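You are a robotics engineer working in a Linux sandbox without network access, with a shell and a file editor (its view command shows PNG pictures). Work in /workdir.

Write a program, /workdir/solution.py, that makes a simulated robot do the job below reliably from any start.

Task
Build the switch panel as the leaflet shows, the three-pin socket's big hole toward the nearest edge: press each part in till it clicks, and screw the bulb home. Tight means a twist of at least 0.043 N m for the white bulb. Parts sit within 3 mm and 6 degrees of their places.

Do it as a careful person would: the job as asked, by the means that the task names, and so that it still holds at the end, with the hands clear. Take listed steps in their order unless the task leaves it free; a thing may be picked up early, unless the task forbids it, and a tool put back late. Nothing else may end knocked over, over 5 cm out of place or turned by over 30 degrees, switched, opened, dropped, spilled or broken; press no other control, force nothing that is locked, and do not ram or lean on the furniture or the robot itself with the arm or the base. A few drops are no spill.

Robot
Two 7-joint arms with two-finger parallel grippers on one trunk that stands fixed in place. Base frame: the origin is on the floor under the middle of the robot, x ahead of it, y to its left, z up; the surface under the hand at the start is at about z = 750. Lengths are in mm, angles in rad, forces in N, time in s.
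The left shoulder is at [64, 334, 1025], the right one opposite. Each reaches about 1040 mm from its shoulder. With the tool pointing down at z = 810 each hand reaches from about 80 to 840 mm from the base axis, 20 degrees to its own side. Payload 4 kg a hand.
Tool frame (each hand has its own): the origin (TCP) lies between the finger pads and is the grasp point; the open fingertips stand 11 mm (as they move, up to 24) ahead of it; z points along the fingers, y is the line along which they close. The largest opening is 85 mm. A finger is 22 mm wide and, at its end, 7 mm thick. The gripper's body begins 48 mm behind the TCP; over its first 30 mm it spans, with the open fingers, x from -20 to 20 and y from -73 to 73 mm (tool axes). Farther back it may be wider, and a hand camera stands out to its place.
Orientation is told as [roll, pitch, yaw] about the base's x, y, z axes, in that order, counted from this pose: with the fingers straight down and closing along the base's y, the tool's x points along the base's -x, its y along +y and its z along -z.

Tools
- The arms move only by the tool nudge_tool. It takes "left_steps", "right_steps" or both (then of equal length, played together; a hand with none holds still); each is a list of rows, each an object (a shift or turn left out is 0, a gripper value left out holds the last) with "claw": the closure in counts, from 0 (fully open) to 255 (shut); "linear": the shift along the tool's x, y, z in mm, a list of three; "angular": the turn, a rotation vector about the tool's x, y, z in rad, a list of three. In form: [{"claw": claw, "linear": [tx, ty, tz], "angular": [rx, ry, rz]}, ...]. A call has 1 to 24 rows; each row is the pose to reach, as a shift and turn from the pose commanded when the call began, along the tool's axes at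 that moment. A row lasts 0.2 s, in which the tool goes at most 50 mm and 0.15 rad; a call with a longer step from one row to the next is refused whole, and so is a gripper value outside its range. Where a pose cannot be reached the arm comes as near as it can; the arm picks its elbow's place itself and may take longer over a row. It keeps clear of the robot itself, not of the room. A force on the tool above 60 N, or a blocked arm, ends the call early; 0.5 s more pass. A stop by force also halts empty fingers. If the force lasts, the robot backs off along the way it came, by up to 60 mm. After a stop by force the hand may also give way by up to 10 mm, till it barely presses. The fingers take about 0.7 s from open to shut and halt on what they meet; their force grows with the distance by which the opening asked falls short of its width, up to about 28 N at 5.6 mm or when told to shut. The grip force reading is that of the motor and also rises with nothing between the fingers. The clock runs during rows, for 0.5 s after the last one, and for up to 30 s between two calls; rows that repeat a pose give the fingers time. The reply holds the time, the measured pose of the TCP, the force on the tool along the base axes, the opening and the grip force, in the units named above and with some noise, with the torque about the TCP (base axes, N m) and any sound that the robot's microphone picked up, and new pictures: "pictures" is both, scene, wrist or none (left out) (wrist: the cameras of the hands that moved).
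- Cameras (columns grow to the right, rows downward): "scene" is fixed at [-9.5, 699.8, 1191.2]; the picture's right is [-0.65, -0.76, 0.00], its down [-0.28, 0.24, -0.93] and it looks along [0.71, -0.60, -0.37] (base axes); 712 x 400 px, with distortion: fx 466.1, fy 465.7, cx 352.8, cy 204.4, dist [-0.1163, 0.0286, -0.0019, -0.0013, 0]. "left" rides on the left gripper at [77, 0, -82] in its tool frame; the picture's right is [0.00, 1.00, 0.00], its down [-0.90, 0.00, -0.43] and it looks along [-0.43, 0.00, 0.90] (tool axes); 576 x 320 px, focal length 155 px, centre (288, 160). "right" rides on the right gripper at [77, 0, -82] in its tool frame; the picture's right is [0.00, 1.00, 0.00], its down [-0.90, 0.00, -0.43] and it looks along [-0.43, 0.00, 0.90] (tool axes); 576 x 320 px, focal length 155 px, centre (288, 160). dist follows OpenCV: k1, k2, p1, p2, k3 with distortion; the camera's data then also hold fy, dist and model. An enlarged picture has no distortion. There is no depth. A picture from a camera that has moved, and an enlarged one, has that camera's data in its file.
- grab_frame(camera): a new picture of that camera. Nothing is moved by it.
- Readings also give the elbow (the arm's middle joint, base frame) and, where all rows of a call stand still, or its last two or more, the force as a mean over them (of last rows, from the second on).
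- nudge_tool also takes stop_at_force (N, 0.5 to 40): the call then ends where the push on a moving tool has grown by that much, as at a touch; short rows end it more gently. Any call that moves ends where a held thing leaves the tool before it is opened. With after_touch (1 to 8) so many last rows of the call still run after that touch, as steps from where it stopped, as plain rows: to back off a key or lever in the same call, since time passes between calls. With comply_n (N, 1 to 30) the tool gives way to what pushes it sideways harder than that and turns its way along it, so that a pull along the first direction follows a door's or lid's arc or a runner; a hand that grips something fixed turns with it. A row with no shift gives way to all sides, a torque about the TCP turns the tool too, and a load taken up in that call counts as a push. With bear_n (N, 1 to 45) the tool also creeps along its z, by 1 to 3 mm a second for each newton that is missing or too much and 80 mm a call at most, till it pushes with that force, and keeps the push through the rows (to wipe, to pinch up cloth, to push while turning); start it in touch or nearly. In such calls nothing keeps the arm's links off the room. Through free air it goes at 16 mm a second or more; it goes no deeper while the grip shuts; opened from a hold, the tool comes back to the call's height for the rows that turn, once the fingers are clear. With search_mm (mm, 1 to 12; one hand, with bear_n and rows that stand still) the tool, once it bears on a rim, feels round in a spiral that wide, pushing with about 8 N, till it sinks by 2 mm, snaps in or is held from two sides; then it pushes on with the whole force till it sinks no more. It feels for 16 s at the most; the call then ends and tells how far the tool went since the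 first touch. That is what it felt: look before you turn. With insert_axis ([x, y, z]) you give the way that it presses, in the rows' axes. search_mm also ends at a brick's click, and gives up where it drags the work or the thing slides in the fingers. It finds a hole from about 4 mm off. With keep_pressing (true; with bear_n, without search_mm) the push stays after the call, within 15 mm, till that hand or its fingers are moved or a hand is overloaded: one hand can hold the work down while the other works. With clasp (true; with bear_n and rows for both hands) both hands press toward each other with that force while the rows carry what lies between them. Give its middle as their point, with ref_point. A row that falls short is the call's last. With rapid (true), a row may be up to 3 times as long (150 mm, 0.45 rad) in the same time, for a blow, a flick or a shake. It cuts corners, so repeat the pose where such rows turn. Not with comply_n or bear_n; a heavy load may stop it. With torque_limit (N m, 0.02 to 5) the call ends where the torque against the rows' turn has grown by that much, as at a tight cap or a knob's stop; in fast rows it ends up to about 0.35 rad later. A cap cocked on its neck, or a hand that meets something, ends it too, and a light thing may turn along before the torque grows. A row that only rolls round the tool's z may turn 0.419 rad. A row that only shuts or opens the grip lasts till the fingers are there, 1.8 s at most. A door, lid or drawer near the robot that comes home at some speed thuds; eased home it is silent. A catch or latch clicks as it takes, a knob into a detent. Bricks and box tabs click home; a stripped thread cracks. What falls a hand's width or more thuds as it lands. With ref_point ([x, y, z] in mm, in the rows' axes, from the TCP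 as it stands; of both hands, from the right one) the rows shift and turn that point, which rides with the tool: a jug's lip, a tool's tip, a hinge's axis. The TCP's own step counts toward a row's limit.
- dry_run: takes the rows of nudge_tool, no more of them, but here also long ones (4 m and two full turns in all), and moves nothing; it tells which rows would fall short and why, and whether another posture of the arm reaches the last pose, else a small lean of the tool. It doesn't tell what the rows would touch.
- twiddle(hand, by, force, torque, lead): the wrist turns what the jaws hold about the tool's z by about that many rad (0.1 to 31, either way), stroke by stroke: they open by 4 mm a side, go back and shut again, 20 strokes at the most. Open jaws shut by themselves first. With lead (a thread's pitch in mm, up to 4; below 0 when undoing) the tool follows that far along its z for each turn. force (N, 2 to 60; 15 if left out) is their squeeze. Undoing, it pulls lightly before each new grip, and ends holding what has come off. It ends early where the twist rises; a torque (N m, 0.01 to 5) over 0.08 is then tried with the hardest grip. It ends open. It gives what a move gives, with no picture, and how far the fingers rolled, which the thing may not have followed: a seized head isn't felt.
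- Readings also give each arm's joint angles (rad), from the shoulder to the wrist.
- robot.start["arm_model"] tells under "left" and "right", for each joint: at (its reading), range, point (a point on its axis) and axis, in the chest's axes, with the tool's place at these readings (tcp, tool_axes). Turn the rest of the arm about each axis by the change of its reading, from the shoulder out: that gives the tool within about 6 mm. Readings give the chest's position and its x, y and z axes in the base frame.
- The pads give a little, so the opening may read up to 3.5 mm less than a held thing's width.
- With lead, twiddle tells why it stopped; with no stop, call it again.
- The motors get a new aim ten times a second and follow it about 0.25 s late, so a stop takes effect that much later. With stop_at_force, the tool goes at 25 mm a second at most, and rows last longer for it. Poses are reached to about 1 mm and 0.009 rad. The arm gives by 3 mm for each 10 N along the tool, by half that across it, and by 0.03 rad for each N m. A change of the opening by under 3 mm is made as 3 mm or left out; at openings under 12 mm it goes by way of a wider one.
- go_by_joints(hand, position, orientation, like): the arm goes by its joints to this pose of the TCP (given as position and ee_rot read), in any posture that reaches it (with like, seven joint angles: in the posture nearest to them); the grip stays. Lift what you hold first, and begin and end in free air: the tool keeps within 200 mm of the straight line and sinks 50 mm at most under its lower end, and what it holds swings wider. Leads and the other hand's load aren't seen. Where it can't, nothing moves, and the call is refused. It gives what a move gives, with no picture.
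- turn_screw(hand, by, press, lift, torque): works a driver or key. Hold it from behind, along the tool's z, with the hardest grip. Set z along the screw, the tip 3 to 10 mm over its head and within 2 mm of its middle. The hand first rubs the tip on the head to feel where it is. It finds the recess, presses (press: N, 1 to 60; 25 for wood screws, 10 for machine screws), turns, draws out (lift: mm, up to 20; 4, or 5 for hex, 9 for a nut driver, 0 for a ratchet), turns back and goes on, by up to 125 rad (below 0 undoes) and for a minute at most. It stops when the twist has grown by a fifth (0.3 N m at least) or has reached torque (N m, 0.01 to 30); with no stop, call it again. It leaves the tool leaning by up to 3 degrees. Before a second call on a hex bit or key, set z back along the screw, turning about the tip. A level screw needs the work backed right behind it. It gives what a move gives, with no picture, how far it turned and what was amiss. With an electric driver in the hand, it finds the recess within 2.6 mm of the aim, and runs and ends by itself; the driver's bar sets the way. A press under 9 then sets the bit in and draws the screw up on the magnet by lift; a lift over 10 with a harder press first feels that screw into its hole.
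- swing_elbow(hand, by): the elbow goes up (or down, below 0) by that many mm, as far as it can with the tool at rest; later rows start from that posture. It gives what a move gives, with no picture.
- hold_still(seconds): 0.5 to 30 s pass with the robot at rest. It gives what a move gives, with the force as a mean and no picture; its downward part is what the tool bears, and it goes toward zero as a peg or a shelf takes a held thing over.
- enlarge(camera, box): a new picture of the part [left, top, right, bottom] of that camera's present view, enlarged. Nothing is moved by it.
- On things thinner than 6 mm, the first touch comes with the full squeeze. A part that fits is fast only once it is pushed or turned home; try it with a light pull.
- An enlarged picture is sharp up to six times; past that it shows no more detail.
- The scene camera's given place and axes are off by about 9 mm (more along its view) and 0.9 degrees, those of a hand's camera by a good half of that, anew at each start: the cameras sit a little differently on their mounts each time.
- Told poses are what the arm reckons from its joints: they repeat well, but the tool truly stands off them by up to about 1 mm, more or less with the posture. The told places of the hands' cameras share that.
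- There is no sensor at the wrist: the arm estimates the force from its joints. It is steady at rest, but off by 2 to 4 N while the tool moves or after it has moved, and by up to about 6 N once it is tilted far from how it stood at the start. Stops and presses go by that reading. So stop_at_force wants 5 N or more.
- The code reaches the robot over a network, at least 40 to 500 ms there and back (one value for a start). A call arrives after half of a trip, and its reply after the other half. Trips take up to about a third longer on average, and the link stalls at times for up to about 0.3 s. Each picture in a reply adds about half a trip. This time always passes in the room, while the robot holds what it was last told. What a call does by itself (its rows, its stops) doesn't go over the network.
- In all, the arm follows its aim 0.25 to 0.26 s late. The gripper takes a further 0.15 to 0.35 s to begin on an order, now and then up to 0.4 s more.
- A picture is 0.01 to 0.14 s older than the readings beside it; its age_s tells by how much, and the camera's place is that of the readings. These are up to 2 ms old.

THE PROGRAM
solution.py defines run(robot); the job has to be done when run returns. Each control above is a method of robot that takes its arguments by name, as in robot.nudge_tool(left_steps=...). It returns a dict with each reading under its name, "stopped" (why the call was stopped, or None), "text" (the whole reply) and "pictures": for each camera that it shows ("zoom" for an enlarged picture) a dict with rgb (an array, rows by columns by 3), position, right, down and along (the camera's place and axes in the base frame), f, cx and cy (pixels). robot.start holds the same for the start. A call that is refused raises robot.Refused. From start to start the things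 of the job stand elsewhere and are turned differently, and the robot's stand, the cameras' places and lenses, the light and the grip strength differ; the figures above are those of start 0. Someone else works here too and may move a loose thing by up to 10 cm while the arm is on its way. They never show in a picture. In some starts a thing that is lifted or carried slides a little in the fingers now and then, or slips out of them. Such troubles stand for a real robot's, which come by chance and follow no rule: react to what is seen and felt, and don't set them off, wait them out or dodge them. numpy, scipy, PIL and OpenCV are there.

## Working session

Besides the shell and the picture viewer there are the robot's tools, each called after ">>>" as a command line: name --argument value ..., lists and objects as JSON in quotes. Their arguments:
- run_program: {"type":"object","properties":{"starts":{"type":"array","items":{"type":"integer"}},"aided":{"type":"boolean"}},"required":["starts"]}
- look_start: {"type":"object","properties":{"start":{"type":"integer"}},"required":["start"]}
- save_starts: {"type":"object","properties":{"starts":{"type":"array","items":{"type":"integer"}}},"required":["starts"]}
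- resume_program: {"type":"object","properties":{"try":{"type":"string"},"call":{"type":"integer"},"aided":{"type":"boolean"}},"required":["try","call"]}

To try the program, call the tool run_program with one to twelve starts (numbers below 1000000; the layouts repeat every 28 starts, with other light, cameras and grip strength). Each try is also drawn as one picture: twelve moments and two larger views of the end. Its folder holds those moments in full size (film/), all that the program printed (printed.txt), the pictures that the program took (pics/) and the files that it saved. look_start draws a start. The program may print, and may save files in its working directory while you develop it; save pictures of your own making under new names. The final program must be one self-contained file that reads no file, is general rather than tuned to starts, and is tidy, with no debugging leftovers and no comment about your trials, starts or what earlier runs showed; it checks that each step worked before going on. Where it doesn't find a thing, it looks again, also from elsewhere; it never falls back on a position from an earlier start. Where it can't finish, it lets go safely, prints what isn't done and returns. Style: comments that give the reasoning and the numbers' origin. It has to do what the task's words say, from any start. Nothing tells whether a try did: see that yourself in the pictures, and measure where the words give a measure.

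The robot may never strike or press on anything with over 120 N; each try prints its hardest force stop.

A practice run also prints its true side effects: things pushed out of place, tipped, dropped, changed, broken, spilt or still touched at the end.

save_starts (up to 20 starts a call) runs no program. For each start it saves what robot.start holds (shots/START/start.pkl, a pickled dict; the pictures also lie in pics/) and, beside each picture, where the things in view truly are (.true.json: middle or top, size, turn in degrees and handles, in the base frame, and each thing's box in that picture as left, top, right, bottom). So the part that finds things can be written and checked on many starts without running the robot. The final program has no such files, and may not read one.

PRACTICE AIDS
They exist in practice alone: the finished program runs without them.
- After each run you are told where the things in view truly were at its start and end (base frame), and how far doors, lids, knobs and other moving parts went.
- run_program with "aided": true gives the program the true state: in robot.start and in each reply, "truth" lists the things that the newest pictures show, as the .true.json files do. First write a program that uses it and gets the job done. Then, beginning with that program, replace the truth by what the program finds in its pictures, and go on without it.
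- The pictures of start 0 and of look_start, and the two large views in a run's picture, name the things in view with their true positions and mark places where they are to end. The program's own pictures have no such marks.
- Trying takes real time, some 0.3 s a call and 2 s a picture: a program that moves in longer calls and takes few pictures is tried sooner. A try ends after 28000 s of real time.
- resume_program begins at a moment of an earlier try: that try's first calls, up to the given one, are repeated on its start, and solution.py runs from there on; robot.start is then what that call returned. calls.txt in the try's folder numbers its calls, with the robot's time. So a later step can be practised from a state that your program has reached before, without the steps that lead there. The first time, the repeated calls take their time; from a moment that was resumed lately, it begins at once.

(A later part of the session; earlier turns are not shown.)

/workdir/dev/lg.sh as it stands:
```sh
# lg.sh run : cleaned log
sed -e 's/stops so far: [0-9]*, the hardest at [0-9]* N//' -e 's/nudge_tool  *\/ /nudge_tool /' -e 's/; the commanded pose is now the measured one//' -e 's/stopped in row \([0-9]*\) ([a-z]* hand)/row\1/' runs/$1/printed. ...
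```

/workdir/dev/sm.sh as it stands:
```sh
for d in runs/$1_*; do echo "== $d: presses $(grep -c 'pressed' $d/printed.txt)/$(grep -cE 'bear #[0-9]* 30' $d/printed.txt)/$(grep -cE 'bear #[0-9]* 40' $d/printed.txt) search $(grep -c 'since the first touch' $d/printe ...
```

>>> run_program --starts '[139,167,134,159,140,141,142,143]' --aided true

```text
start 139: the program ran to its end; ended at 1552 s after 656 calls; force stops 0; side effects: none; picture: runs/037_start139/film.png
truly, at the start (base frame, mm): switch panel box middle [461.0, -7.0, 777.0], turned 19.0 degrees; white switch middle [650.0, 199.0, 762.0], turned -12.0 degrees; white switch middle [711.0, 155.0, 762.0], turned 152.0 degrees; white switch middle [787.0, 249.0, 762.0], turned -109.0 degrees; white switch middle [728.0, 39.0, 762.0], turned 1.0 degrees; white switch middle [543.0, 265.0, 762.0], turned 27.0 degrees; white switch middle [522.0, 349.0, 762.0], turned 75.0 degrees; porcelain fuse middle [443.0, 256.0, 762.0], turned -122.0 degrees; porcelain fuse middle [675.0, 335.0, 762.0], turned 163.0 degrees; porcelain fuse middle [565.0, 176.0, 762.0], turned 112.0 degrees; red indicator middle [451.0, -213.0, 762.0], turned 5.0 degrees; two-pin socket middle [587.0, -474.0, 762.0], turned 109.0 degrees; three-pin socket middle [297.0, -212.0, 762.0], turned 33.0 degrees; fan regulator middle [494.0, -319.0, 767.0], turned 130.0 degrees; batten holder middle [713.0, -464.0, 772.0], turned -43.0 degrees; blue knob middle [500.0, -202.0, 758.0], turned -84.0 degrees
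truly, at the end (base frame, mm): switch panel box middle [460.0, -6.0, 777.0], turned 18.0 degrees; white switch middle [375.0, -82.0, 791.0], turned 18.0 degrees; white switch middle [451.0, -57.0, 791.0], turned 18.0 degrees; white switch middle [489.0, -45.0, 791.0], turned 18.0 degrees; white switch middle [337.0, -94.0, 791.0], turned 18.0 degrees; white switch middle [527.0, -32.0, 791.0], turned -162.0 degrees; white switch middle [413.0, -70.0, 791.0], turned 19.0 degrees; porcelain fuse middle [389.0, 15.0, 811.0], turned 18.0 degrees; porcelain fuse middle [349.0, 2.0, 811.0], turned 18.0 degrees; porcelain fuse middle [309.0, -11.0, 811.0], turned 18.0 degrees; red indicator middle [565.0, -20.0, 791.0], turned -162.0 degrees; two-pin socket middle [608.0, -6.0, 788.0], turned -162.0 degrees; three-pin socket middle [438.0, 31.0, 788.0], turned 18.0 degrees; fan regulator middle [497.0, 51.0, 794.0], turned 18.0 degrees; batten holder middle [567.0, 74.0, 802.0], turned -73.0 degrees; blue knob middle [497.0, 51.0, 809.0], turned -65.0 degrees
..............................................................................................................................................................................................................................................................................................................................................................................................................................................................................................................................................................................................................................................................................................................................................................................................................................................................................................................................................................................................................................................................................................................................................................................................................................................................................................................................................................................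.....................................................................................................................................................................................................................................................................................................................................................................................................................................................................................................................................................................................................................................................................................................................................................................................................................................................................................................................................................................................................................................................................................................................................................................................................................

start 167: the program ran to its end; ended at 1358 s after 665 calls; force stops 0; side effects: none; picture: runs/037_start167/film.png
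truly, at the start (base frame, mm): switch panel box middle [461.0, -7.0, 777.0], turned 19.0 degrees; white switch middle [650.0, 199.0, 762.0], turned -12.0 degrees; white switch middle [711.0, 155.0, 762.0], turned 152.0 degrees; white switch middle [787.0, 249.0, 762.0], turned -109.0 degrees; white switch middle [728.0, 39.0, 762.0], turned 1.0 degrees; white switch middle [543.0, 265.0, 762.0], turned 27.0 degrees; white switch middle [522.0, 349.0, 762.0], turned 75.0 degrees; porcelain fuse middle [443.0, 256.0, 762.0], turned -122.0 degrees; porcelain fuse middle [675.0, 335.0, 762.0], turned 163.0 degrees; porcelain fuse middle [565.0, 176.0, 762.0], turned 112.0 degrees; red indicator middle [451.0, -213.0, 762.0], turned 5.0 degrees; two-pin socket middle [587.0, -474.0, 762.0], turned 109.0 degrees; three-pin socket middle [297.0, -212.0, 762.0], turned 33.0 degrees; fan regulator middle [494.0, -319.0, 767.0], turned 130.0 degrees; batten holder middle [713.0, -464.0, 772.0], turned -43.0 degrees; blue knob middle [500.0, -202.0, 758.0], turned -84.0 degrees
truly, at the end (base frame, mm): switch panel box middle [460.0, -5.0, 777.0], turned 18.0 degrees; white switch middle [374.0, -82.0, 791.0], turned 18.0 degrees; white switch middle [450.0, -57.0, 791.0], turned 18.0 degrees; white switch middle [488.0, -45.0, 791.0], turned 18.0 degrees; white switch middle [336.0, -94.0, 791.0], turned 18.0 degrees; white switch middle [526.0, -32.0, 791.0], turned -162.0 degrees; white switch middle [412.0, -70.0, 791.0], turned 18.0 degrees; porcelain fuse middle [388.0, 15.0, 811.0], turned 18.0 degrees; porcelain fuse middle [348.0, 2.0, 811.0], turned 18.0 degrees; porcelain fuse middle [308.0, -11.0, 811.0], turned 18.0 degrees; red indicator middle [564.0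, -20.0, 790.0], turned -162.0 degrees; two-pin socket middle [607.0, -6.0, 788.0], turned -162.0 degrees; three-pin socket middle [437.0, 31.0, 788.0], turned 18.0 degrees; fan regulator middle [496.0, 51.0, 794.0], turned -162.0 degrees; batten holder middle [566.0, 74.0, 802.0], turned -72.0 degrees; blue knob middle [496.0, 51.0, 809.0], turned -65.0 degrees
...................................................................................................................................................................................................................................................................................................................................................................................................................................................................................................................................................................................................................................................................................................................................................................................................................................................................................................................................................................................................................................................................................................................................................................................................................................................................................................................................................................................................................................................................................................................................................................................................................................................................................................................................................................................................................................................................................................................................................................................................................................................................................................................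................................................................................................................................................................................................................................................................................................................................................................................................................................................................................

start 134: the program ran to its end; ended at 977 s after 491 calls; force stops 0; side effects: none; picture: runs/037_start134/film.png
truly, at the start (base frame, mm): switch panel box middle [566.0, 91.0, 777.0], turned -90.0 degrees; white switch middle [744.0, 376.0, 762.0], turned -31.0 degrees; white switch middle [407.0, 379.0, 762.0], turned -125.0 degrees; white switch middle [503.0, 467.0, 762.0], turned -28.0 degrees; white switch middle [709.0, 106.0, 762.0], turned 100.0 degrees; white switch middle [383.0, 31.0, 762.0], turned -124.0 degrees; white switch middle [640.0, 472.0, 762.0], turned -114.0 degrees; porcelain fuse middle [665.0, 388.0, 762.0], turned 50.0 degrees; porcelain fuse middle [829.0, 372.0, 762.0], turned -132.0 degrees; porcelain fuse middle [296.0, 204.0, 762.0], turned 28.0 degrees; red indicator middle [421.0, -195.0, 762.0], turned -70.0 degrees; two-pin socket middle [368.0, -278.0, 762.0], turned -154.0 degrees; three-pin socket middle [538.0, -351.0, 762.0], turned 91.0 degrees; fan regulator middle [615.0, -233.0, 767.0], turned 163.0 degrees; batten holder middle [661.0, -376.0, 772.0], turned -17.0 degrees; blue knob middle [317.0, -197.0, 758.0], turned -95.0 degrees
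truly, at the end (base frame, mm): switch panel box middle [566.0, 91.0, 777.0], turned -90.0 degrees; white switch middle [521.0, 36.0, 791.0], turned 90.0 degrees; white switch middle [521.0, 76.0, 791.0], turned 90.0 degrees; white switch middle [521.0, 236.0, 791.0], turned 90.0 degrees; white switch middle [521.0, 196.0, 791.0], turned -90.0 degrees; white switch middle [521.0, 156.0, 791.0], turned -90.0 degrees; white switch middle [521.0, 116.0, 791.0], turned -90.0 degrees; porcelain fuse middle [608.0, 195.0, 811.0], turned -90.0 degrees; porcelain fuse middle [608.0, 153.0, 811.0], turned 90.0 degrees; porcelain fuse middle [608.0, 237.0, 811.0], turned -90.0 degrees; red indicator middle [521.0, -4.0, 791.0], turned -90.0 degrees; two-pin socket middle [521.0, -49.0, 788.0], turned 90.0 degrees; three-pin socket middle [608.0, 101.0, 788.0], turned -90.0 degrees; fan regulator middle [609.0, 39.0, 794.0], turned 90.0 degrees; batten holder middle [609.0, -35.0, 802.0], turned 179.0 degrees; blue knob middle [609.0, 39.0, 809.0], turned 174.0 degrees
.........................................................................................................................................................................................................................................................................................................................................................................................................................................................................................................................................................................................................................................................................................................................................................................................................................................................................................................................................................................................................................................................................................................................................................................................................................................................................................................................................................................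..........................................................................................................................................................................................................................................................................................................................................................................................................................................................................................................................................................................................................................................................................................................................................................................................................................................................................................................................................................................................................................................................................................................................................................................................................................

start 159: the program ran to its end; ended at 1152 s after 564 calls; force stops 0; side effects: none; picture: runs/037_start159/film.png
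truly, at the start (base frame, mm): switch panel box middle [484.0, -16.0, 777.0], turned 74.0 degrees; white switch middle [717.0, -44.0, 762.0], turned 40.0 degrees; white switch middle [694.0, 309.0, 762.0], turned -153.0 degrees; white switch middle [659.0, 422.0, 762.0], turned 79.0 degrees; white switch middle [885.0, 284.0, 762.0], turned 142.0 degrees; white switch middle [682.0, 127.0, 762.0], turned -78.0 degrees; white switch middle [517.0, 325.0, 762.0], turned -47.0 degrees; porcelain fuse middle [683.0, 36.0, 762.0], turned -141.0 degrees; porcelain fuse middle [537.0, 223.0, 762.0], turned 152.0 degrees; porcelain fuse middle [784.0, 150.0, 762.0], turned -147.0 degrees; red indicator middle [821.0, -350.0, 762.0], turned -32.0 degrees; two-pin socket middle [409.0, -379.0, 762.0], turned 13.0 degrees; three-pin socket middle [636.0, -337.0, 762.0], turned 38.0 degrees; fan regulator middle [690.0, -152.0, 767.0], turned -154.0 degrees; batten holder middle [929.0, -410.0, 772.0], turned 23.0 degrees; blue knob middle [521.0, -272.0, 758.0], turned 140.0 degrees
truly, at the end (base frame, mm): switch panel box middle [483.0, -15.0, 777.0], turned 74.0 degrees; white switch middle [543.0, 25.0, 791.0], turned 74.0 degrees; white switch middle [488.0, -168.0, 791.0], turned 74.0 degrees; white switch middle [510.0, -91.0, 791.0], turned 74.0 degrees; white switch middle [499.0, -129.0, 791.0], turned 74.0 degrees; white switch middle [521.0, -52.0, 791.0], turned 74.0 degrees; white switch middle [532.0, -14.0, 791.0], turned 74.0 degrees; porcelain fuse middle [426.0, -63.0, 811.0], turned 74.0 degrees; porcelain fuse middle [414.0, -104.0, 811.0], turned 74.0 degrees; porcelain fuse middle [403.0, -145.0, 811.0], turned 74.0 degrees; red indicator middle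 [554.0, 63.0, 790.0], turned -106.0 degrees; two-pin socket middle [566.0, 107.0, 788.0], turned 74.0 degrees; three-pin socket middle [440.0, -13.0, 788.0], turned 74.0 degrees; fan regulator middle [457.0, 46.0, 794.0], turned -106.0 degrees; batten holder middle [477.0, 117.0, 802.0], turned 164.0 degrees; blue knob middle [457.0, 46.0, 809.0], turned -146.0 degrees
...........................................................................................................................................................................................................................................................................................................................................................................................................................................................................................................................................................................................................................................................................................................................................................................................................................................................................................................................................................................................................................................................................................................................................................................................................................................................................................................................................................................................................................................................................................................................................................................................................................................................................................................................................................................................................................................................................................................................................................................................................................................................................................................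........................................................................................................................................................................................................................................................................................................................................................................................................................................................................................

start 140: the program ran to its end; ended at 1030 s after 533 calls; force stops 0; side effects: none; picture: runs/037_start140/film.png
truly, at the start (base frame, mm): switch panel box middle [698.0, 60.0, 777.0], turned -90.0 degrees; white switch middle [458.0, 104.0, 762.0], turned -46.0 degrees; white switch middle [719.0, 396.0, 762.0], turned -73.0 degrees; white switch middle [634.0, 473.0, 762.0], turned -135.0 degrees; white switch middle [877.0, 332.0, 762.0], turned -20.0 degrees; white switch middle [430.0, 363.0, 762.0], turned 84.0 degrees; white switch middle [652.0, 318.0, 762.0], turned 116.0 degrees; porcelain fuse middle [840.0, 46.0, 762.0], turned -67.0 degrees; porcelain fuse middle [767.0, 307.0, 762.0], turned 42.0 degrees; porcelain fuse middle [869.0, 458.0, 762.0], turned -20.0 degrees; red indicator middle [401.0, -237.0, 762.0], turned -31.0 degrees; two-pin socket middle [606.0, -321.0, 762.0], turned 104.0 degrees; three-pin socket middle [672.0, -197.0, 762.0], turned 169.0 degrees; fan regulator middle [540.0, 73.0, 767.0], turned -48.0 degrees; batten holder middle [599.0, -168.0, 772.0], turned 82.0 degrees; blue knob middle [873.0, -225.0, 758.0], turned -101.0 degrees
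truly, at the end (base frame, mm): switch panel box middle [698.0, 60.0, 777.0], turned -90.0 degrees; white switch middle [458.0, 104.0, 762.0], turned -46.0 degrees; white switch middle [719.0, 396.0, 762.0], turned -73.0 degrees; white switch middle [634.0, 473.0, 762.0], turned -135.0 degrees; white switch middle [877.0, 332.0, 762.0], turned -20.0 degrees; white switch middle [430.0, 363.0, 762.0], turned 84.0 degrees; white switch middle [652.0, 318.0, 762.0], turned 116.0 degrees; porcelain fuse middle [841.0, 43.0, 762.0], turned -67.0 degrees; porcelain fuse middle [740.0, 122.0, 811.0], turned 90.0 degrees; porcelain fuse middle [740.0, 164.0, 811.0], turned 90.0 degrees; red indicator middle [401.0, -237.0, 762.0], turned -31.0 degrees; two-pin socket middle [606.0, -321.0, 762.0], turned 104.0 degrees; three-pin socket middle [672.0, -197.0, 762.0], turned 169.0 degrees; fan regulator middle [540.0, 73.0, 767.0], turned -48.0 degrees; batten holder middle [599.0, -168.0, 772.0], turned 82.0 degrees; blue knob middle [873.0, -225.0, 758.0], turned -101.0 degrees
.............................................................................................................................................................................................................................................................................................................................................................................................................................................................................................................................................................................................................................................................................................................................................................................................................................................................................................................................................................................................................................................................................................................................................................................................................................................................................................................................................................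......................................................................................................................................................................................................................................................................................................................................................................................................................................................................................................................................................................................................................................................................................................................................................................................................................................................................................................................................................................................................................................................................................................................................................................................................................................

start 141: the program ran to its end; ended at 1084 s after 529 calls; force stops 0; side effects: none; picture: runs/037_start141/film.png
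truly, at the start (base frame, mm): switch panel box middle [598.0, -40.0, 777.0], turned -90.0 degrees; white switch middle [424.0, -47.0, 762.0], turned -159.0 degrees; white switch middle [734.0, 167.0, 762.0], turned -107.0 degrees; white switch middle [392.0, 50.0, 762.0], turned -80.0 degrees; white switch middle [569.0, 202.0, 762.0], turned 48.0 degrees; white switch middle [580.0, 309.0, 762.0], turned 176.0 degrees; white switch middle [511.0, 338.0, 762.0], turned 96.0 degrees; porcelain fuse middle [742.0, 9.0, 762.0], turned 42.0 degrees; porcelain fuse middle [839.0, 263.0, 762.0], turned -38.0 degrees; porcelain fuse middle [737.0, 254.0, 762.0], turned -43.0 degrees; red indicator middle [412.0, -245.0, 762.0], turned -108.0 degrees; two-pin socket middle [461.0, -168.0, 762.0], turned -80.0 degrees; three-pin socket middle [363.0, -369.0, 762.0], turned -137.0 degrees; fan regulator middle [738.0, -153.0, 767.0], turned -120.0 degrees; batten holder middle [452.0, -331.0, 772.0], turned -96.0 degrees; blue knob middle [573.0, -339.0, 758.0], turned -28.0 degrees
truly, at the end (base frame, mm): switch panel box middle [597.0, -40.0, 777.0], turned -90.0 degrees; white switch middle [551.0, 25.0, 791.0], turned -90.0 degrees; white switch middle [551.0, -15.0, 791.0], turned -90.0 degrees; white switch middle [551.0, -95.0, 791.0], turned 90.0 degrees; white switch middle [552.0, 65.0, 791.0], turned -90.0 degrees; white switch middle [551.0, -55.0, 791.0], turned 90.0 degrees; white switch middle [552.0, 105.0, 791.0], turned 90.0 degrees; porcelain fuse middle [639.0, 21.0, 811.0], turned 90.0 degrees; porcelain fuse middle [639.0, 63.0, 811.0], turned 90.0 degrees; porcelain fuse middle [639.0, 105.0, 811.0], turned 90.0 degrees; red indicator middle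 [551.0, -135.0, 790.0], turned -90.0 degrees; two-pin socket middle [550.0, -180.0, 788.0], turned -90.0 degrees; three-pin socket middle [639.0, -31.0, 788.0], turned -90.0 degrees; fan regulator middle [639.0, -93.0, 794.0], turned -90.0 degrees; batten holder middle [638.0, -167.0, 802.0], turned 180.0 degrees; blue knob middle [639.0, -93.0, 809.0], turned -119.0 degrees
.....................................................................................................................................................................................................................................................................................................................................................................................................................................................................................................................................................................................................................................................................................................................................................................................................................................................................................................................................................................................................................................................................................................................................................................................................................................................................................................................................................................................................................................................................................................................................................................................................................................................................................................................................................................................................................................................................................................................................................................................................................................................................................................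..............................................................................................................................................................................................................................................................................................................................................................................................................................................................................................

start 142: the program ran to its end; ended at 1124 s after 526 calls; force stops 0; side effects: none; picture: runs/037_start142/film.png
truly, at the start (base frame, mm): switch panel box middle [598.0, 10.0, 777.0], turned -90.0 degrees; white switch middle [599.0, 243.0, 762.0], turned -57.0 degrees; white switch middle [389.0, 421.0, 762.0], turned 121.0 degrees; white switch middle [731.0, 233.0, 762.0], turned 104.0 degrees; white switch middle [439.0, 225.0, 762.0], turned -90.0 degrees; white switch middle [387.0, 49.0, 762.0], turned 152.0 degrees; white switch middle [741.0, 420.0, 762.0], turned 169.0 degrees; porcelain fuse middle [739.0, 29.0, 762.0], turned 61.0 degrees; porcelain fuse middle [377.0, 153.0, 762.0], turned 151.0 degrees; porcelain fuse middle [543.0, 367.0, 762.0], turned -28.0 degrees; red indicator middle [464.0, -172.0, 762.0], turned 162.0 degrees; two-pin socket middle [353.0, -357.0, 762.0], turned -174.0 degrees; three-pin socket middle [329.0, -114.0, 762.0], turned -67.0 degrees; fan regulator middle [712.0, -436.0, 767.0], turned -163.0 degrees; batten holder middle [879.0, -280.0, 772.0], turned -35.0 degrees; blue knob middle [750.0, -140.0, 758.0], turned -111.0 degrees
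truly, at the end (base frame, mm): switch panel box middle [600.0, 9.0, 777.0], turned -89.0 degrees; white switch middle [552.0, 154.0, 791.0], turned 91.0 degrees; white switch middle [555.0, -6.0, 791.0], turned 91.0 degrees; white switch middle [553.0, 114.0, 791.0], turned -89.0 degrees; white switch middle [556.0, -46.0, 791.0], turned 91.0 degrees; white switch middle [554.0, 74.0, 791.0], turned -89.0 degrees; white switch middle [554.0, 34.0, 791.0], turned -89.0 degrees; porcelain fuse middle [641.0, 72.0, 811.0], turned 91.0 degrees; porcelain fuse middle [640.0, 114.0, 811.0], turned 92.0 degrees; porcelain fuse middle [640.0, 156.0, 811.0], turned -89.0 degrees; red indicator middle [557.0, -86.0, 790.0], turned -89.0 degrees; two-pin socket middle [557.0, -131.0, 788.0], turned 91.0 degrees; three-pin socket middle [642.0, 20.0, 788.0], turned -89.0 degrees; fan regulator middle [643.0, -42.0, 794.0], turned 91.0 degrees; batten holder middle [645.0, -116.0, 802.0], turned -89.0 degrees; blue knob middle [643.0, -42.0, 809.0], turned -156.0 degrees
........................................................................................................................................................................................................................................................................................................................................................................................................................................................................................................................................................................................................................................................................................................................................................................................................................................................................................................................................................................................................................................................................................................................................................................................................................................................................................................................................................................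...........................................................................................................................................................................................................................................................................................................................................................................................................................................................................................................................................................................................................................................................................................................................................................................................................................................................................................................................................................................................................................................................................................................................................................................................................................

start 143: the program ran to its end; ended at 1155 s after 591 calls; force stops 0; side effects: none; picture: runs/037_start143/film.png
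truly, at the start (base frame, mm): switch panel box middle [598.0, -90.0, 777.0], turned -90.0 degrees; white switch middle [368.0, -17.0, 762.0], turned -124.0 degrees; white switch middle [325.0, 82.0, 762.0], turned 159.0 degrees; white switch middle [397.0, 225.0, 762.0], turned -66.0 degrees; white switch middle [817.0, 256.0, 762.0], turned 31.0 degrees; white switch middle [648.0, 151.0, 762.0], turned -127.0 degrees; white switch middle [528.0, 132.0, 762.0], turned 133.0 degrees; porcelain fuse middle [625.0, 365.0, 762.0], turned 156.0 degrees; porcelain fuse middle [597.0, 244.0, 762.0], turned 166.0 degrees; porcelain fuse middle [734.0, 185.0, 762.0], turned 107.0 degrees; red indicator middle [291.0, -185.0, 762.0], turned -161.0 degrees; two-pin socket middle [466.0, -90.0, 762.0], turned 143.0 degrees; three-pin socket middle [327.0, -479.0, 762.0], turned -8.0 degrees; fan regulator middle [604.0, -307.0, 767.0], turned -93.0 degrees; batten holder middle [581.0, -446.0, 772.0], turned 58.0 degrees; blue knob middle [713.0, -512.0, 758.0], turned 142.0 degrees
truly, at the end (base frame, mm): switch panel box middle [598.0, -90.0, 777.0], turned -90.0 degrees; white switch middle [552.0, -105.0, 791.0], turned 90.0 degrees; white switch middle [552.0, -25.0, 791.0], turned -90.0 degrees; white switch middle [552.0, 15.0, 791.0], turned 90.0 degrees; white switch middle [553.0, 55.0, 791.0], turned 90.0 degrees; white switch middle [552.0, -145.0, 791.0], turned 90.0 degrees; white switch middle [552.0, -65.0, 791.0], turned -90.0 degrees; porcelain fuse middle [640.0, 14.0, 811.0], turned -90.0 degrees; porcelain fuse middle [640.0, -28.0, 811.0], turned 90.0 degrees; porcelain fuse middle [640.0, 56.0, 811.0], turned 90.0 degrees; red indicator middle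 [552.0, -185.0, 790.0], turned -90.0 degrees; two-pin socket middle [551.0, -230.0, 788.0], turned 90.0 degrees; three-pin socket middle [640.0, -80.0, 788.0], turned -90.0 degrees; fan regulator middle [640.0, -142.0, 794.0], turned -90.0 degrees; batten holder middle [639.0, -216.0, 802.0], turned -92.0 degrees; blue knob middle [640.0, -142.0, 809.0], turned 56.0 degrees
......................................................................................................................................................................................................................................................................................................................................................................................................................................................................................................................................................................................................................................................................................................................................................................................................................................................................................................................................................................................................................................................................................................................................................................................................................................................................................................................................................................................................................................................................................................................................................................................................................................................................................................................................................................................................................................................................................................................................................................................................................................................................................................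.............................................................................................................................................................................................................................................................................................................................................................................................................................................................................................
```

```bash
cd /workdir; sh dev/sm.sh 037 14; sh dev/lg.sh 037_start140 190
```

```text
== runs/037_start134: presses 10/0/0 search 9 askew 0 thud 0 The panel is built.
== runs/037_start139: presses 11/1/0 search 12 askew 0 thud 0 The panel is built.
LA: the three-pin socket isn't in the fingers
  NEW [('three-pin socket', [245.0, -283.0, 766.0], 1.0)]
LA: the right arm was stopped on its way: stopped in row 5 (right hand): the held thing left the tool; the commanded pose is now t
  NEW [('fan regulator', [504.0, -265.0, 766.0], 1.0)]
== runs/037_start140: presses 2/0/0 search 2 askew 0 thud 0 Not done: fuse, three-pin socket, batten holder, f
  t=242 #125 DRAG fuse right [836.2  52.1 761.9] 39 [  6.9 -39.4   0. ]
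LA: the fuse isn't where it was seen
  NEW [('fuse', [839.0, 49.0, 764.0], -0.26)]
      7 LA: no hand can get at the fuse
== runs/037_start141: presses 11/0/0 search 12 askew 0 thud 0 The panel is built.
== runs/037_start142: presses 10/0/0 search 12 askew 0 thud 0 The panel is built.
== runs/037_start143: presses 10/0/0 search 12 askew 0 thud 0 The panel is built.
LA: there is no room for the fuse
  NEW [('fuse', [515.0, 299.0, 763.0], -0.26)]
== runs/037_start159: presses 9/0/0 search 12 askew 0 thud 0 The panel is built.
      #167 go_by_joints 
LA: the bulb isn't where it was seen
  NEW [('bulb', [597.0, -386.0, 762.0], 0.21)]
== runs/037_start167: presses 9/0/0 search 12 askew 0 thud 0 The panel is built.
LA: the fan regulator isn't in the fingers
  NEW [('fan regulator', [513.0, -402.0, 766.0], 1.0)]
LA: the right arm was stopped on its way: stopped in row 12 (right hand): the held thing left the tool; the commanded pose is now 
  NEW [('fan regulator', [503.0, -26.0, 808.0], 1.0)]
    EXAMINE #51 [ 696.7 -333.8  764. ] 2 [('black plug', 0.57, [698.0, -337.0, 763.0], 0), ('black plug', 0.33, [696.0, -336.0, 763.0], 0)]
  SURVEY #51 18 missing [] low []
  t=98 #51 fuse left [761.7 303.1 761.7] 9 > 9 [504. 250. 762.] w 60 short 0.0 cost 4.3  slack 16
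    fit1 see_part q 0.96 [762.3 303.5 761.6] [ 0.6  0.3 -0.1 -0.3  0.4  0.1] E [-0.3  0.5 -0.5] 1
    line #56 9 z 774.3 err [ 0.2 -0.  -0.2] 0.3 deg F [-0.4  2.3 -1.2] w 76.3
    fit2 see_held q 0.91 [503.4 249.2 796.9] [ 0.2 -0.3 -0.  -0.2 -0.  -0.1] E [ 0.4  0.2 -1.1] 24
    fit3 see_held q 0.96 [503.4 249.2 797.4] [ 0.2 -0.3  0.4 -1.7 -0.  -0.1] E [ 0.4  0.2 -0.8] -34
      #62 nudge_tool row5: force
    line #62 6 z 774.3 err [ 0.1 -0.3  1.3] 0.2 deg F [-1.1  1.8  1.5] w 59.9
  t=127 #64 fuse left [504.1 249.7 762. ] 50v > 40 (-62, 42, 13) w 60 short 5.8 cost 2.2  slack 16
    fit4 see_part q 0.87 [503.5 249.9 761.5] [-0.6  0.2 -0.5  0.1  0.1 -0.1] E [-0.5 -0.1 -0.5] 42
    line #68 9 z 771.8 err [-0.3 -0.1  0.3] 0.2 deg F [-3.5  1.4  3.5] w 76.0
    fit5 see_held q 0.72 [739.1 123.3 850.9] [-0.4  1.  -0.5 -0.  -0.1 -0.1] E [ 0.1  0.3 -1.1] 0
    fit6 see_held q 0.88 [739.1 123.1 850.7] [-0.4  0.8 -0.8 -2.  -0.1 -0.1] E [ 0.1  0.3 -1.3] 0
    fit7 see_panel q 0.84 [697.6  60.4 791.9] [ 0.3  0.4 -0.1 -0.  -0.   0.1] E [-0.4  0.4  0.4] 0
    line #76  z 837.3 err [-0.4 -0.7  0.5] 0.2 deg F [-2.   2.5  2.9] w 59.9
    line #77  z 836.5 err [ 0.1  0.6 -0.3] 0.3 deg F [-1.7  1.2  0.4] w 59.9
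    line #78 14 z 829.8 err [-0.  -0.2  2.3] 0.4 deg F [-3.3  1.3  6.4] w 59.9
      #79 nudge_tool the left tool went since the first touch: [0.1, -0.4, -3.1] / row10: it sank and bears again, or is held from two sides
    bear #79 10 ['search_mm'] z 827.0 d [ 0.3 -0.3 -2.8] 0.2 deg F [-2.2  3.1  4.1] w 59.9
    line #80 7 z 827.1 err [0.  0.1 0.6] 0.1 deg F [-2.8  3.5  6.4] w 59.9
    fit8 see_panel q 0.93 [697.5  60.2 791.9] [-0.1 -0.3 -0.1  0.   0.  -0. ] E [-0.5  0.2  0.5] 0
      #86 nudge_tool row4: force
    line #86 6 z 859.5 err [-0.5  0.1 11. ] 0.3 deg F [0.1 1.2 2.5] w 0.0
      #87 nudge_tool heard: snap
    bear #87 20 ['comply_n'] z 853.9 d [-0.2  1.2 -5.6] 1.4 deg F [-2.7  2.6 18.4] w 0.0
    pressed left 20
  t=171 #88 fuse left [862.3 459.7 762. ] 30 > 29 [501.  250.8 762. ] w 60 short 0.0 cost 4.6  slack 16
    fit9 see_part q 0.96 [862.9 460.  761.9] [ 0.6  0.3 -0.1  0.1  0.1 -0.2] E [-0.4 -0.  -0.1] -28
    line #92 9 z 775.2 err [ 0.2 -0.8 -0.2] 0.4 deg F [-0.6  1.5  2.4] w 76.0
    fit10 see_held q 0.92 [501.5 250.4 796. ] [ 0.2  0.8 -0.2 -0.3  0.1  0. ] E [-0.5 -0.4 -1. ] -8
    fit11 see_held q 0.94 [501.4 250.3 796.3] [ 0.1  0.7  0.1 -1.5  0.8  0. ] E [-0.6 -0.5 -0.9] -33
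    line #98 6 z 775.0 err [ 0.3 -0.2  1.7] 0.2 deg F [0.3 2.4 2.9] w 59.9
  t=191 #100 fuse left [501.3 250.6 762. ] 50v > 40 (-104, 42, 13) w 60 short 5.8 cost 2.3  slack 16
    fit12 see_part q 0.86 [501.  250.9 761.5] [-0.3  0.3 -0.5  0.1  0.  -0.5] E [-1.   0.1 -0.5] -43
    line #105 9 z 771.3 err [ 0.3  0.2 -0.2] 0.2 deg F [-2.7  0.9  2.5] w 76.0
    fit13 see_held q 0.92 [738.8 165.2 850.3] [-0.6  1.  -0.5 -0.2 -0.1 -0. ] E [-0.2  0.2 -0.7] 0
    fit14 see_held q 0.88 [738.8 165.1 849.9] [-0.6  0.9 -0.9 -0.7 -0.2 -0. ] E [-0.2  0.2 -1.1] 0
    fit15 see_panel q 0.86 [697.5  60.4 791.8] [-0.   0.3 -0.2 -0.  -0.   0. ] E [-0.5  0.4  0.3] 0
    line #113  z 836.7 err [ 0.2 -0.4  0.6] 0.5 deg F [-0.7  2.   1.8] w 59.9
    line #114 14 z 829.8 err [ 0.2 -0.1  2.9] 0.6 deg F [-3.9  1.2  6.6] w 59.9
      #115 nudge_tool the left tool went since the first touch: [0.2, 0.0, -2.8] / row10: it sank and bears again, or is held from two sides
    bear #115 10 ['search_mm'] z 826.8 d [ 0.1  0.3 -3. ] 0.5 deg F [-3.9  0.3  4.9] w 59.9
    line #116 7 z 826.8 err [0.  0.  0.9] 0.2 deg F [-3.7  0.4  6.9] w 59.9
    fit16 see_panel q 0.90 [697.6  60.1 791.8] [ 0.1 -0.3 -0.2 -0.   0.1 -0. ] E [-0.4  0.1  0.3] 0
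      #123 nudge_tool row5: force
    line #123 6 z 858.4 err [ 0.5 -0.2 10.9] 0.3 deg F [-1.1  0.3  2.4] w 0.0
      #124 nudge_tool heard: snap
    bear #124 20 ['comply_n'] z 853.3 d [-0.2 -0.1 -5.1] 0.4 deg F [-4.4  1.2 18.8] w 0.0
    pressed left 9
  t=242 #125 DRAG fuse right [836.2  52.1 761.9] 39 [  6.9 -39.4   0. ]
    line #128 9 z 808.2 err [ 0.6 -0.5  0.7] 0.2 deg F [-1.7  0.2 -0.6] w 0.0
      #129 nudge_tool row8: force
    line #129 6 z 799.2 err [ 0.2 -0.7  6.7] 0.3 deg F [-2.   1.4  0.9] w 0.0
    line #131 20 z 796.7 err [-0.2  0.2 -2.4] 0.1 deg F [-2.6  1.4 -1.6] w 0.0
  t=262 #132 fuse right [843.1  12.2 761.9] 29 > 29 [406.8 231.  762. ] w 23 short 0.0 cost 5.6  slack 16
    fit17 see_part q 0.01 [842.8  13.2 761.9] [-0.3  1.  -0.  -0.  -0.  -0.2] 
    fit18 see_part q 0.01 [843.3  12.2 763.5] [ 0.1  0.2 -0.  -0.   0.   0.4] 
    fit19 see_part q 0.01 [845.9  13.8 761.9] [-0.2  1.6 -0.  -0.  -0.   1.6] 
    fit20 see_part q 0.01 [846.1  13.3 763.5] [-0.1  1.3  0.   0.   0.   0.2] 
    fit21 see_part q 0.01 [840.1  12.3 761.9] [ 0.   0.1 -0.  -0.   0.  -0.1] 
    fit22 see_part q 0.00 [838.4  14.2 763.5] [-1.7  2.2  0.   0.   0.   2. ] 
    fit23 see_part q 0.00 [842.1  17.8 761.9] [-1.   2.6  0.  -0.  -0.   1.7] 
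    fit24 see_part q 0.00 [843.4  18.2 763.5] [0.2 3.2 0.  0.  0.  1.4] 
    fit25 see_part q 0.01 [842.6  12.  761.9] [-0.5  2.8  0.  -0.  -0.   1.1] 
    fit26 see_part q 0.01 [843.2  11.5 763.5] [-0.   2.4  0.   0.  -0.   1.7] 
Looking again: the fuse isn't where it was seen
    fit27 refit q 0.94 [697.2  60.  792. ] [-0.5 -0.1 -0.   0.  -0.  -0. ] E [-0.8  0.   0.5] 0
    EXAMINE #184 [845.4   6.7 761.9] 2 [('fuse', 0.08, [836.0, 22.0, 774.0], 86), ('fuse', 0.07, [837.0, 15.0, 806.0], 73)]
    EXAMINE #190 [ 698.9 -337.8  766.9] 2 [('black plug', 0.68, [699.0, -337.0, 762.0], 2), ('black plug', 0.67, [699.0, -337.0, 762.0], 2)]
    EXAMINE #196 [841.6  40.4 764. ] 2 [('fuse', 0.7, [839.0, 49.0, 764.0], 105), ('fuse', 0.32, [839.0, 49.0, 762.0], 90)]
  SURVEY #196 16 missing [] low []
  NEW [('fuse', [839.0, 49.0, 764.0], -0.26)]
Looking again: no hand can get at the fuse
    fit28 refit q 0.96 [697.4  60.1 792. ] [ 0.2  0.1 -0.  -0.  -0.  -0. ] E [-0.6  0.1  0.5] 0
    EXAMINE #246 [840.8  43.9 762.1] 2 [('fuse', 0.57, [838.0, 49.0, 762.0], 104), ('fuse', 0.33, [838.0, 49.0, 760.0], 90)]
    EXAMINE #252 [ 699.5 -337.6  766.1] 2 [('black plug', 0.65, [698.0, -337.0, 763.0], 1), ('black plug', 0.64, [698.0, -337.0, 763.0], 1)]
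  SURVEY #252 16 missing [] low []
  NEW []
Looking again: no hand can get at the fuse
    fit29 refit q 0.96 [697.4  59.9 792. ] [-0.  -0.3 -0.   0.   0.   0. ] E [-0.6 -0.1  0.5] 0
    EXAMINE #302 [ 698.7 -337.9  766.7] 2 [('black plug', 0.6, [697.0, -337.0, 763.0], 3), ('black plug', 0.54, [698.0, -337.0, 763.0], 1)]
    EXAMINE #306 [840.7  43.8 760.9] 2 [('fuse', 0.61, [838.0, 49.0, 763.0], 106), ('fuse', 0.61, [838.0, 49.0, 763.0], 105)]
  SURVEY #306 16 missing [] low []
  NEW []
Looking again: no hand can get at the fuse
    fit30 refit q 0.95 [697.4  59.8 792. ] [-0.  -0.1 -0.   0.  -0.  -0. ] E [-0.6 -0.2  0.5] 0
    EXAMINE #356 [840.5  43.3 761.1] 2 [('fuse', 0.71, [838.0, 49.0, 764.0], 106), ('fuse', 0.71, [838.0, 49.0, 764.0], 106)]
    EXAMINE #361 [ 698.  -337.8  767.3] 2 [('black plug', 0.68, [697.0, -337.0, 763.0], 3), ('black plug', 0.61, [698.0, -337.0, 763.0], 2)]
  SURVEY #361 16 missing [] low []
  NEW []
Looking again: no hand can get at the fuse
    fit31 refit q 0.95 [697.3  59.8 792. ] [-0.1  0.  -0.  -0.   0.   0. ] E [-0.7 -0.2  0.5] 0
    EXAMINE #411 [840.6  44.  761.9] 2 [('fuse', 0.59, [839.0, 49.0, 762.0], 105), ('fuse', 0.4, [838.0, 50.0, 760.0], 90)]
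    EXAMINE #417 [ 697.8 -337.5  767.5] 2 [('black plug', 0.59, [697.0, -337.0, 762.0], 3), ('black plug', 0.56, [697.0, -337.0, 762.0], 3)]
  SURVEY #417 16 missing [] low []
  NEW []
Looking again: no hand can get at the fuse
    fit32 refit q 0.94 [697.3  59.9 792. ] [ 0.   0.1 -0.   0.  -0.  -0. ] E [-0.7 -0.1  0.5] 0
    EXAMINE #468 [ 698.1 -337.9  766.4] 2 [('black plug', 0.67, [698.0, -337.0, 762.0], 0), ('black plug', 0.66, [698.0, -338.0, 763.0], 1)]
    EXAMINE #473 [840.8  43.8 760.6] 2 [('fuse', 0.6, [838.0, 49.0, 763.0], 105), ('fuse', 0.6, [838.0, 49.0, 763.0], 105)]
  SURVEY #473 16 missing [] low []
  NEW []
Looking again: no hand can get at the fuse
    fit33 refit q 0.94 [697.3  59.8 792. ] [ 0.  -0.1 -0.   0.  -0.  -0. ] E [-0.7 -0.2  0.5] 0
    EXAMINE #524 [ 698.6 -338.2  766.6] 2 [('black plug', 0.57, [698.0, -336.0, 761.0], 2), ('black plug', 0.57, [698.0, -337.0, 763.0], 0)]
    EXAMINE #530 [840.1  43.4 761.6] 2 [('fuse', 0.61, [838.0, 49.0, 763.0], 107), ('fuse', 0.57, [838.0, 49.0, 763.0], 106)]
  SURVEY #530 16 missing [] low []
  NEW []
Looking again: no hand can get at the fuse
Not done: fuse, three-pin socket, batten holder, fan regulator, white switch, white switch, white switch, white switch, white switch, white switch, two-pin socket, red indicator, blue knob, 
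real 1016
..............................................................................................................................................................................................
```

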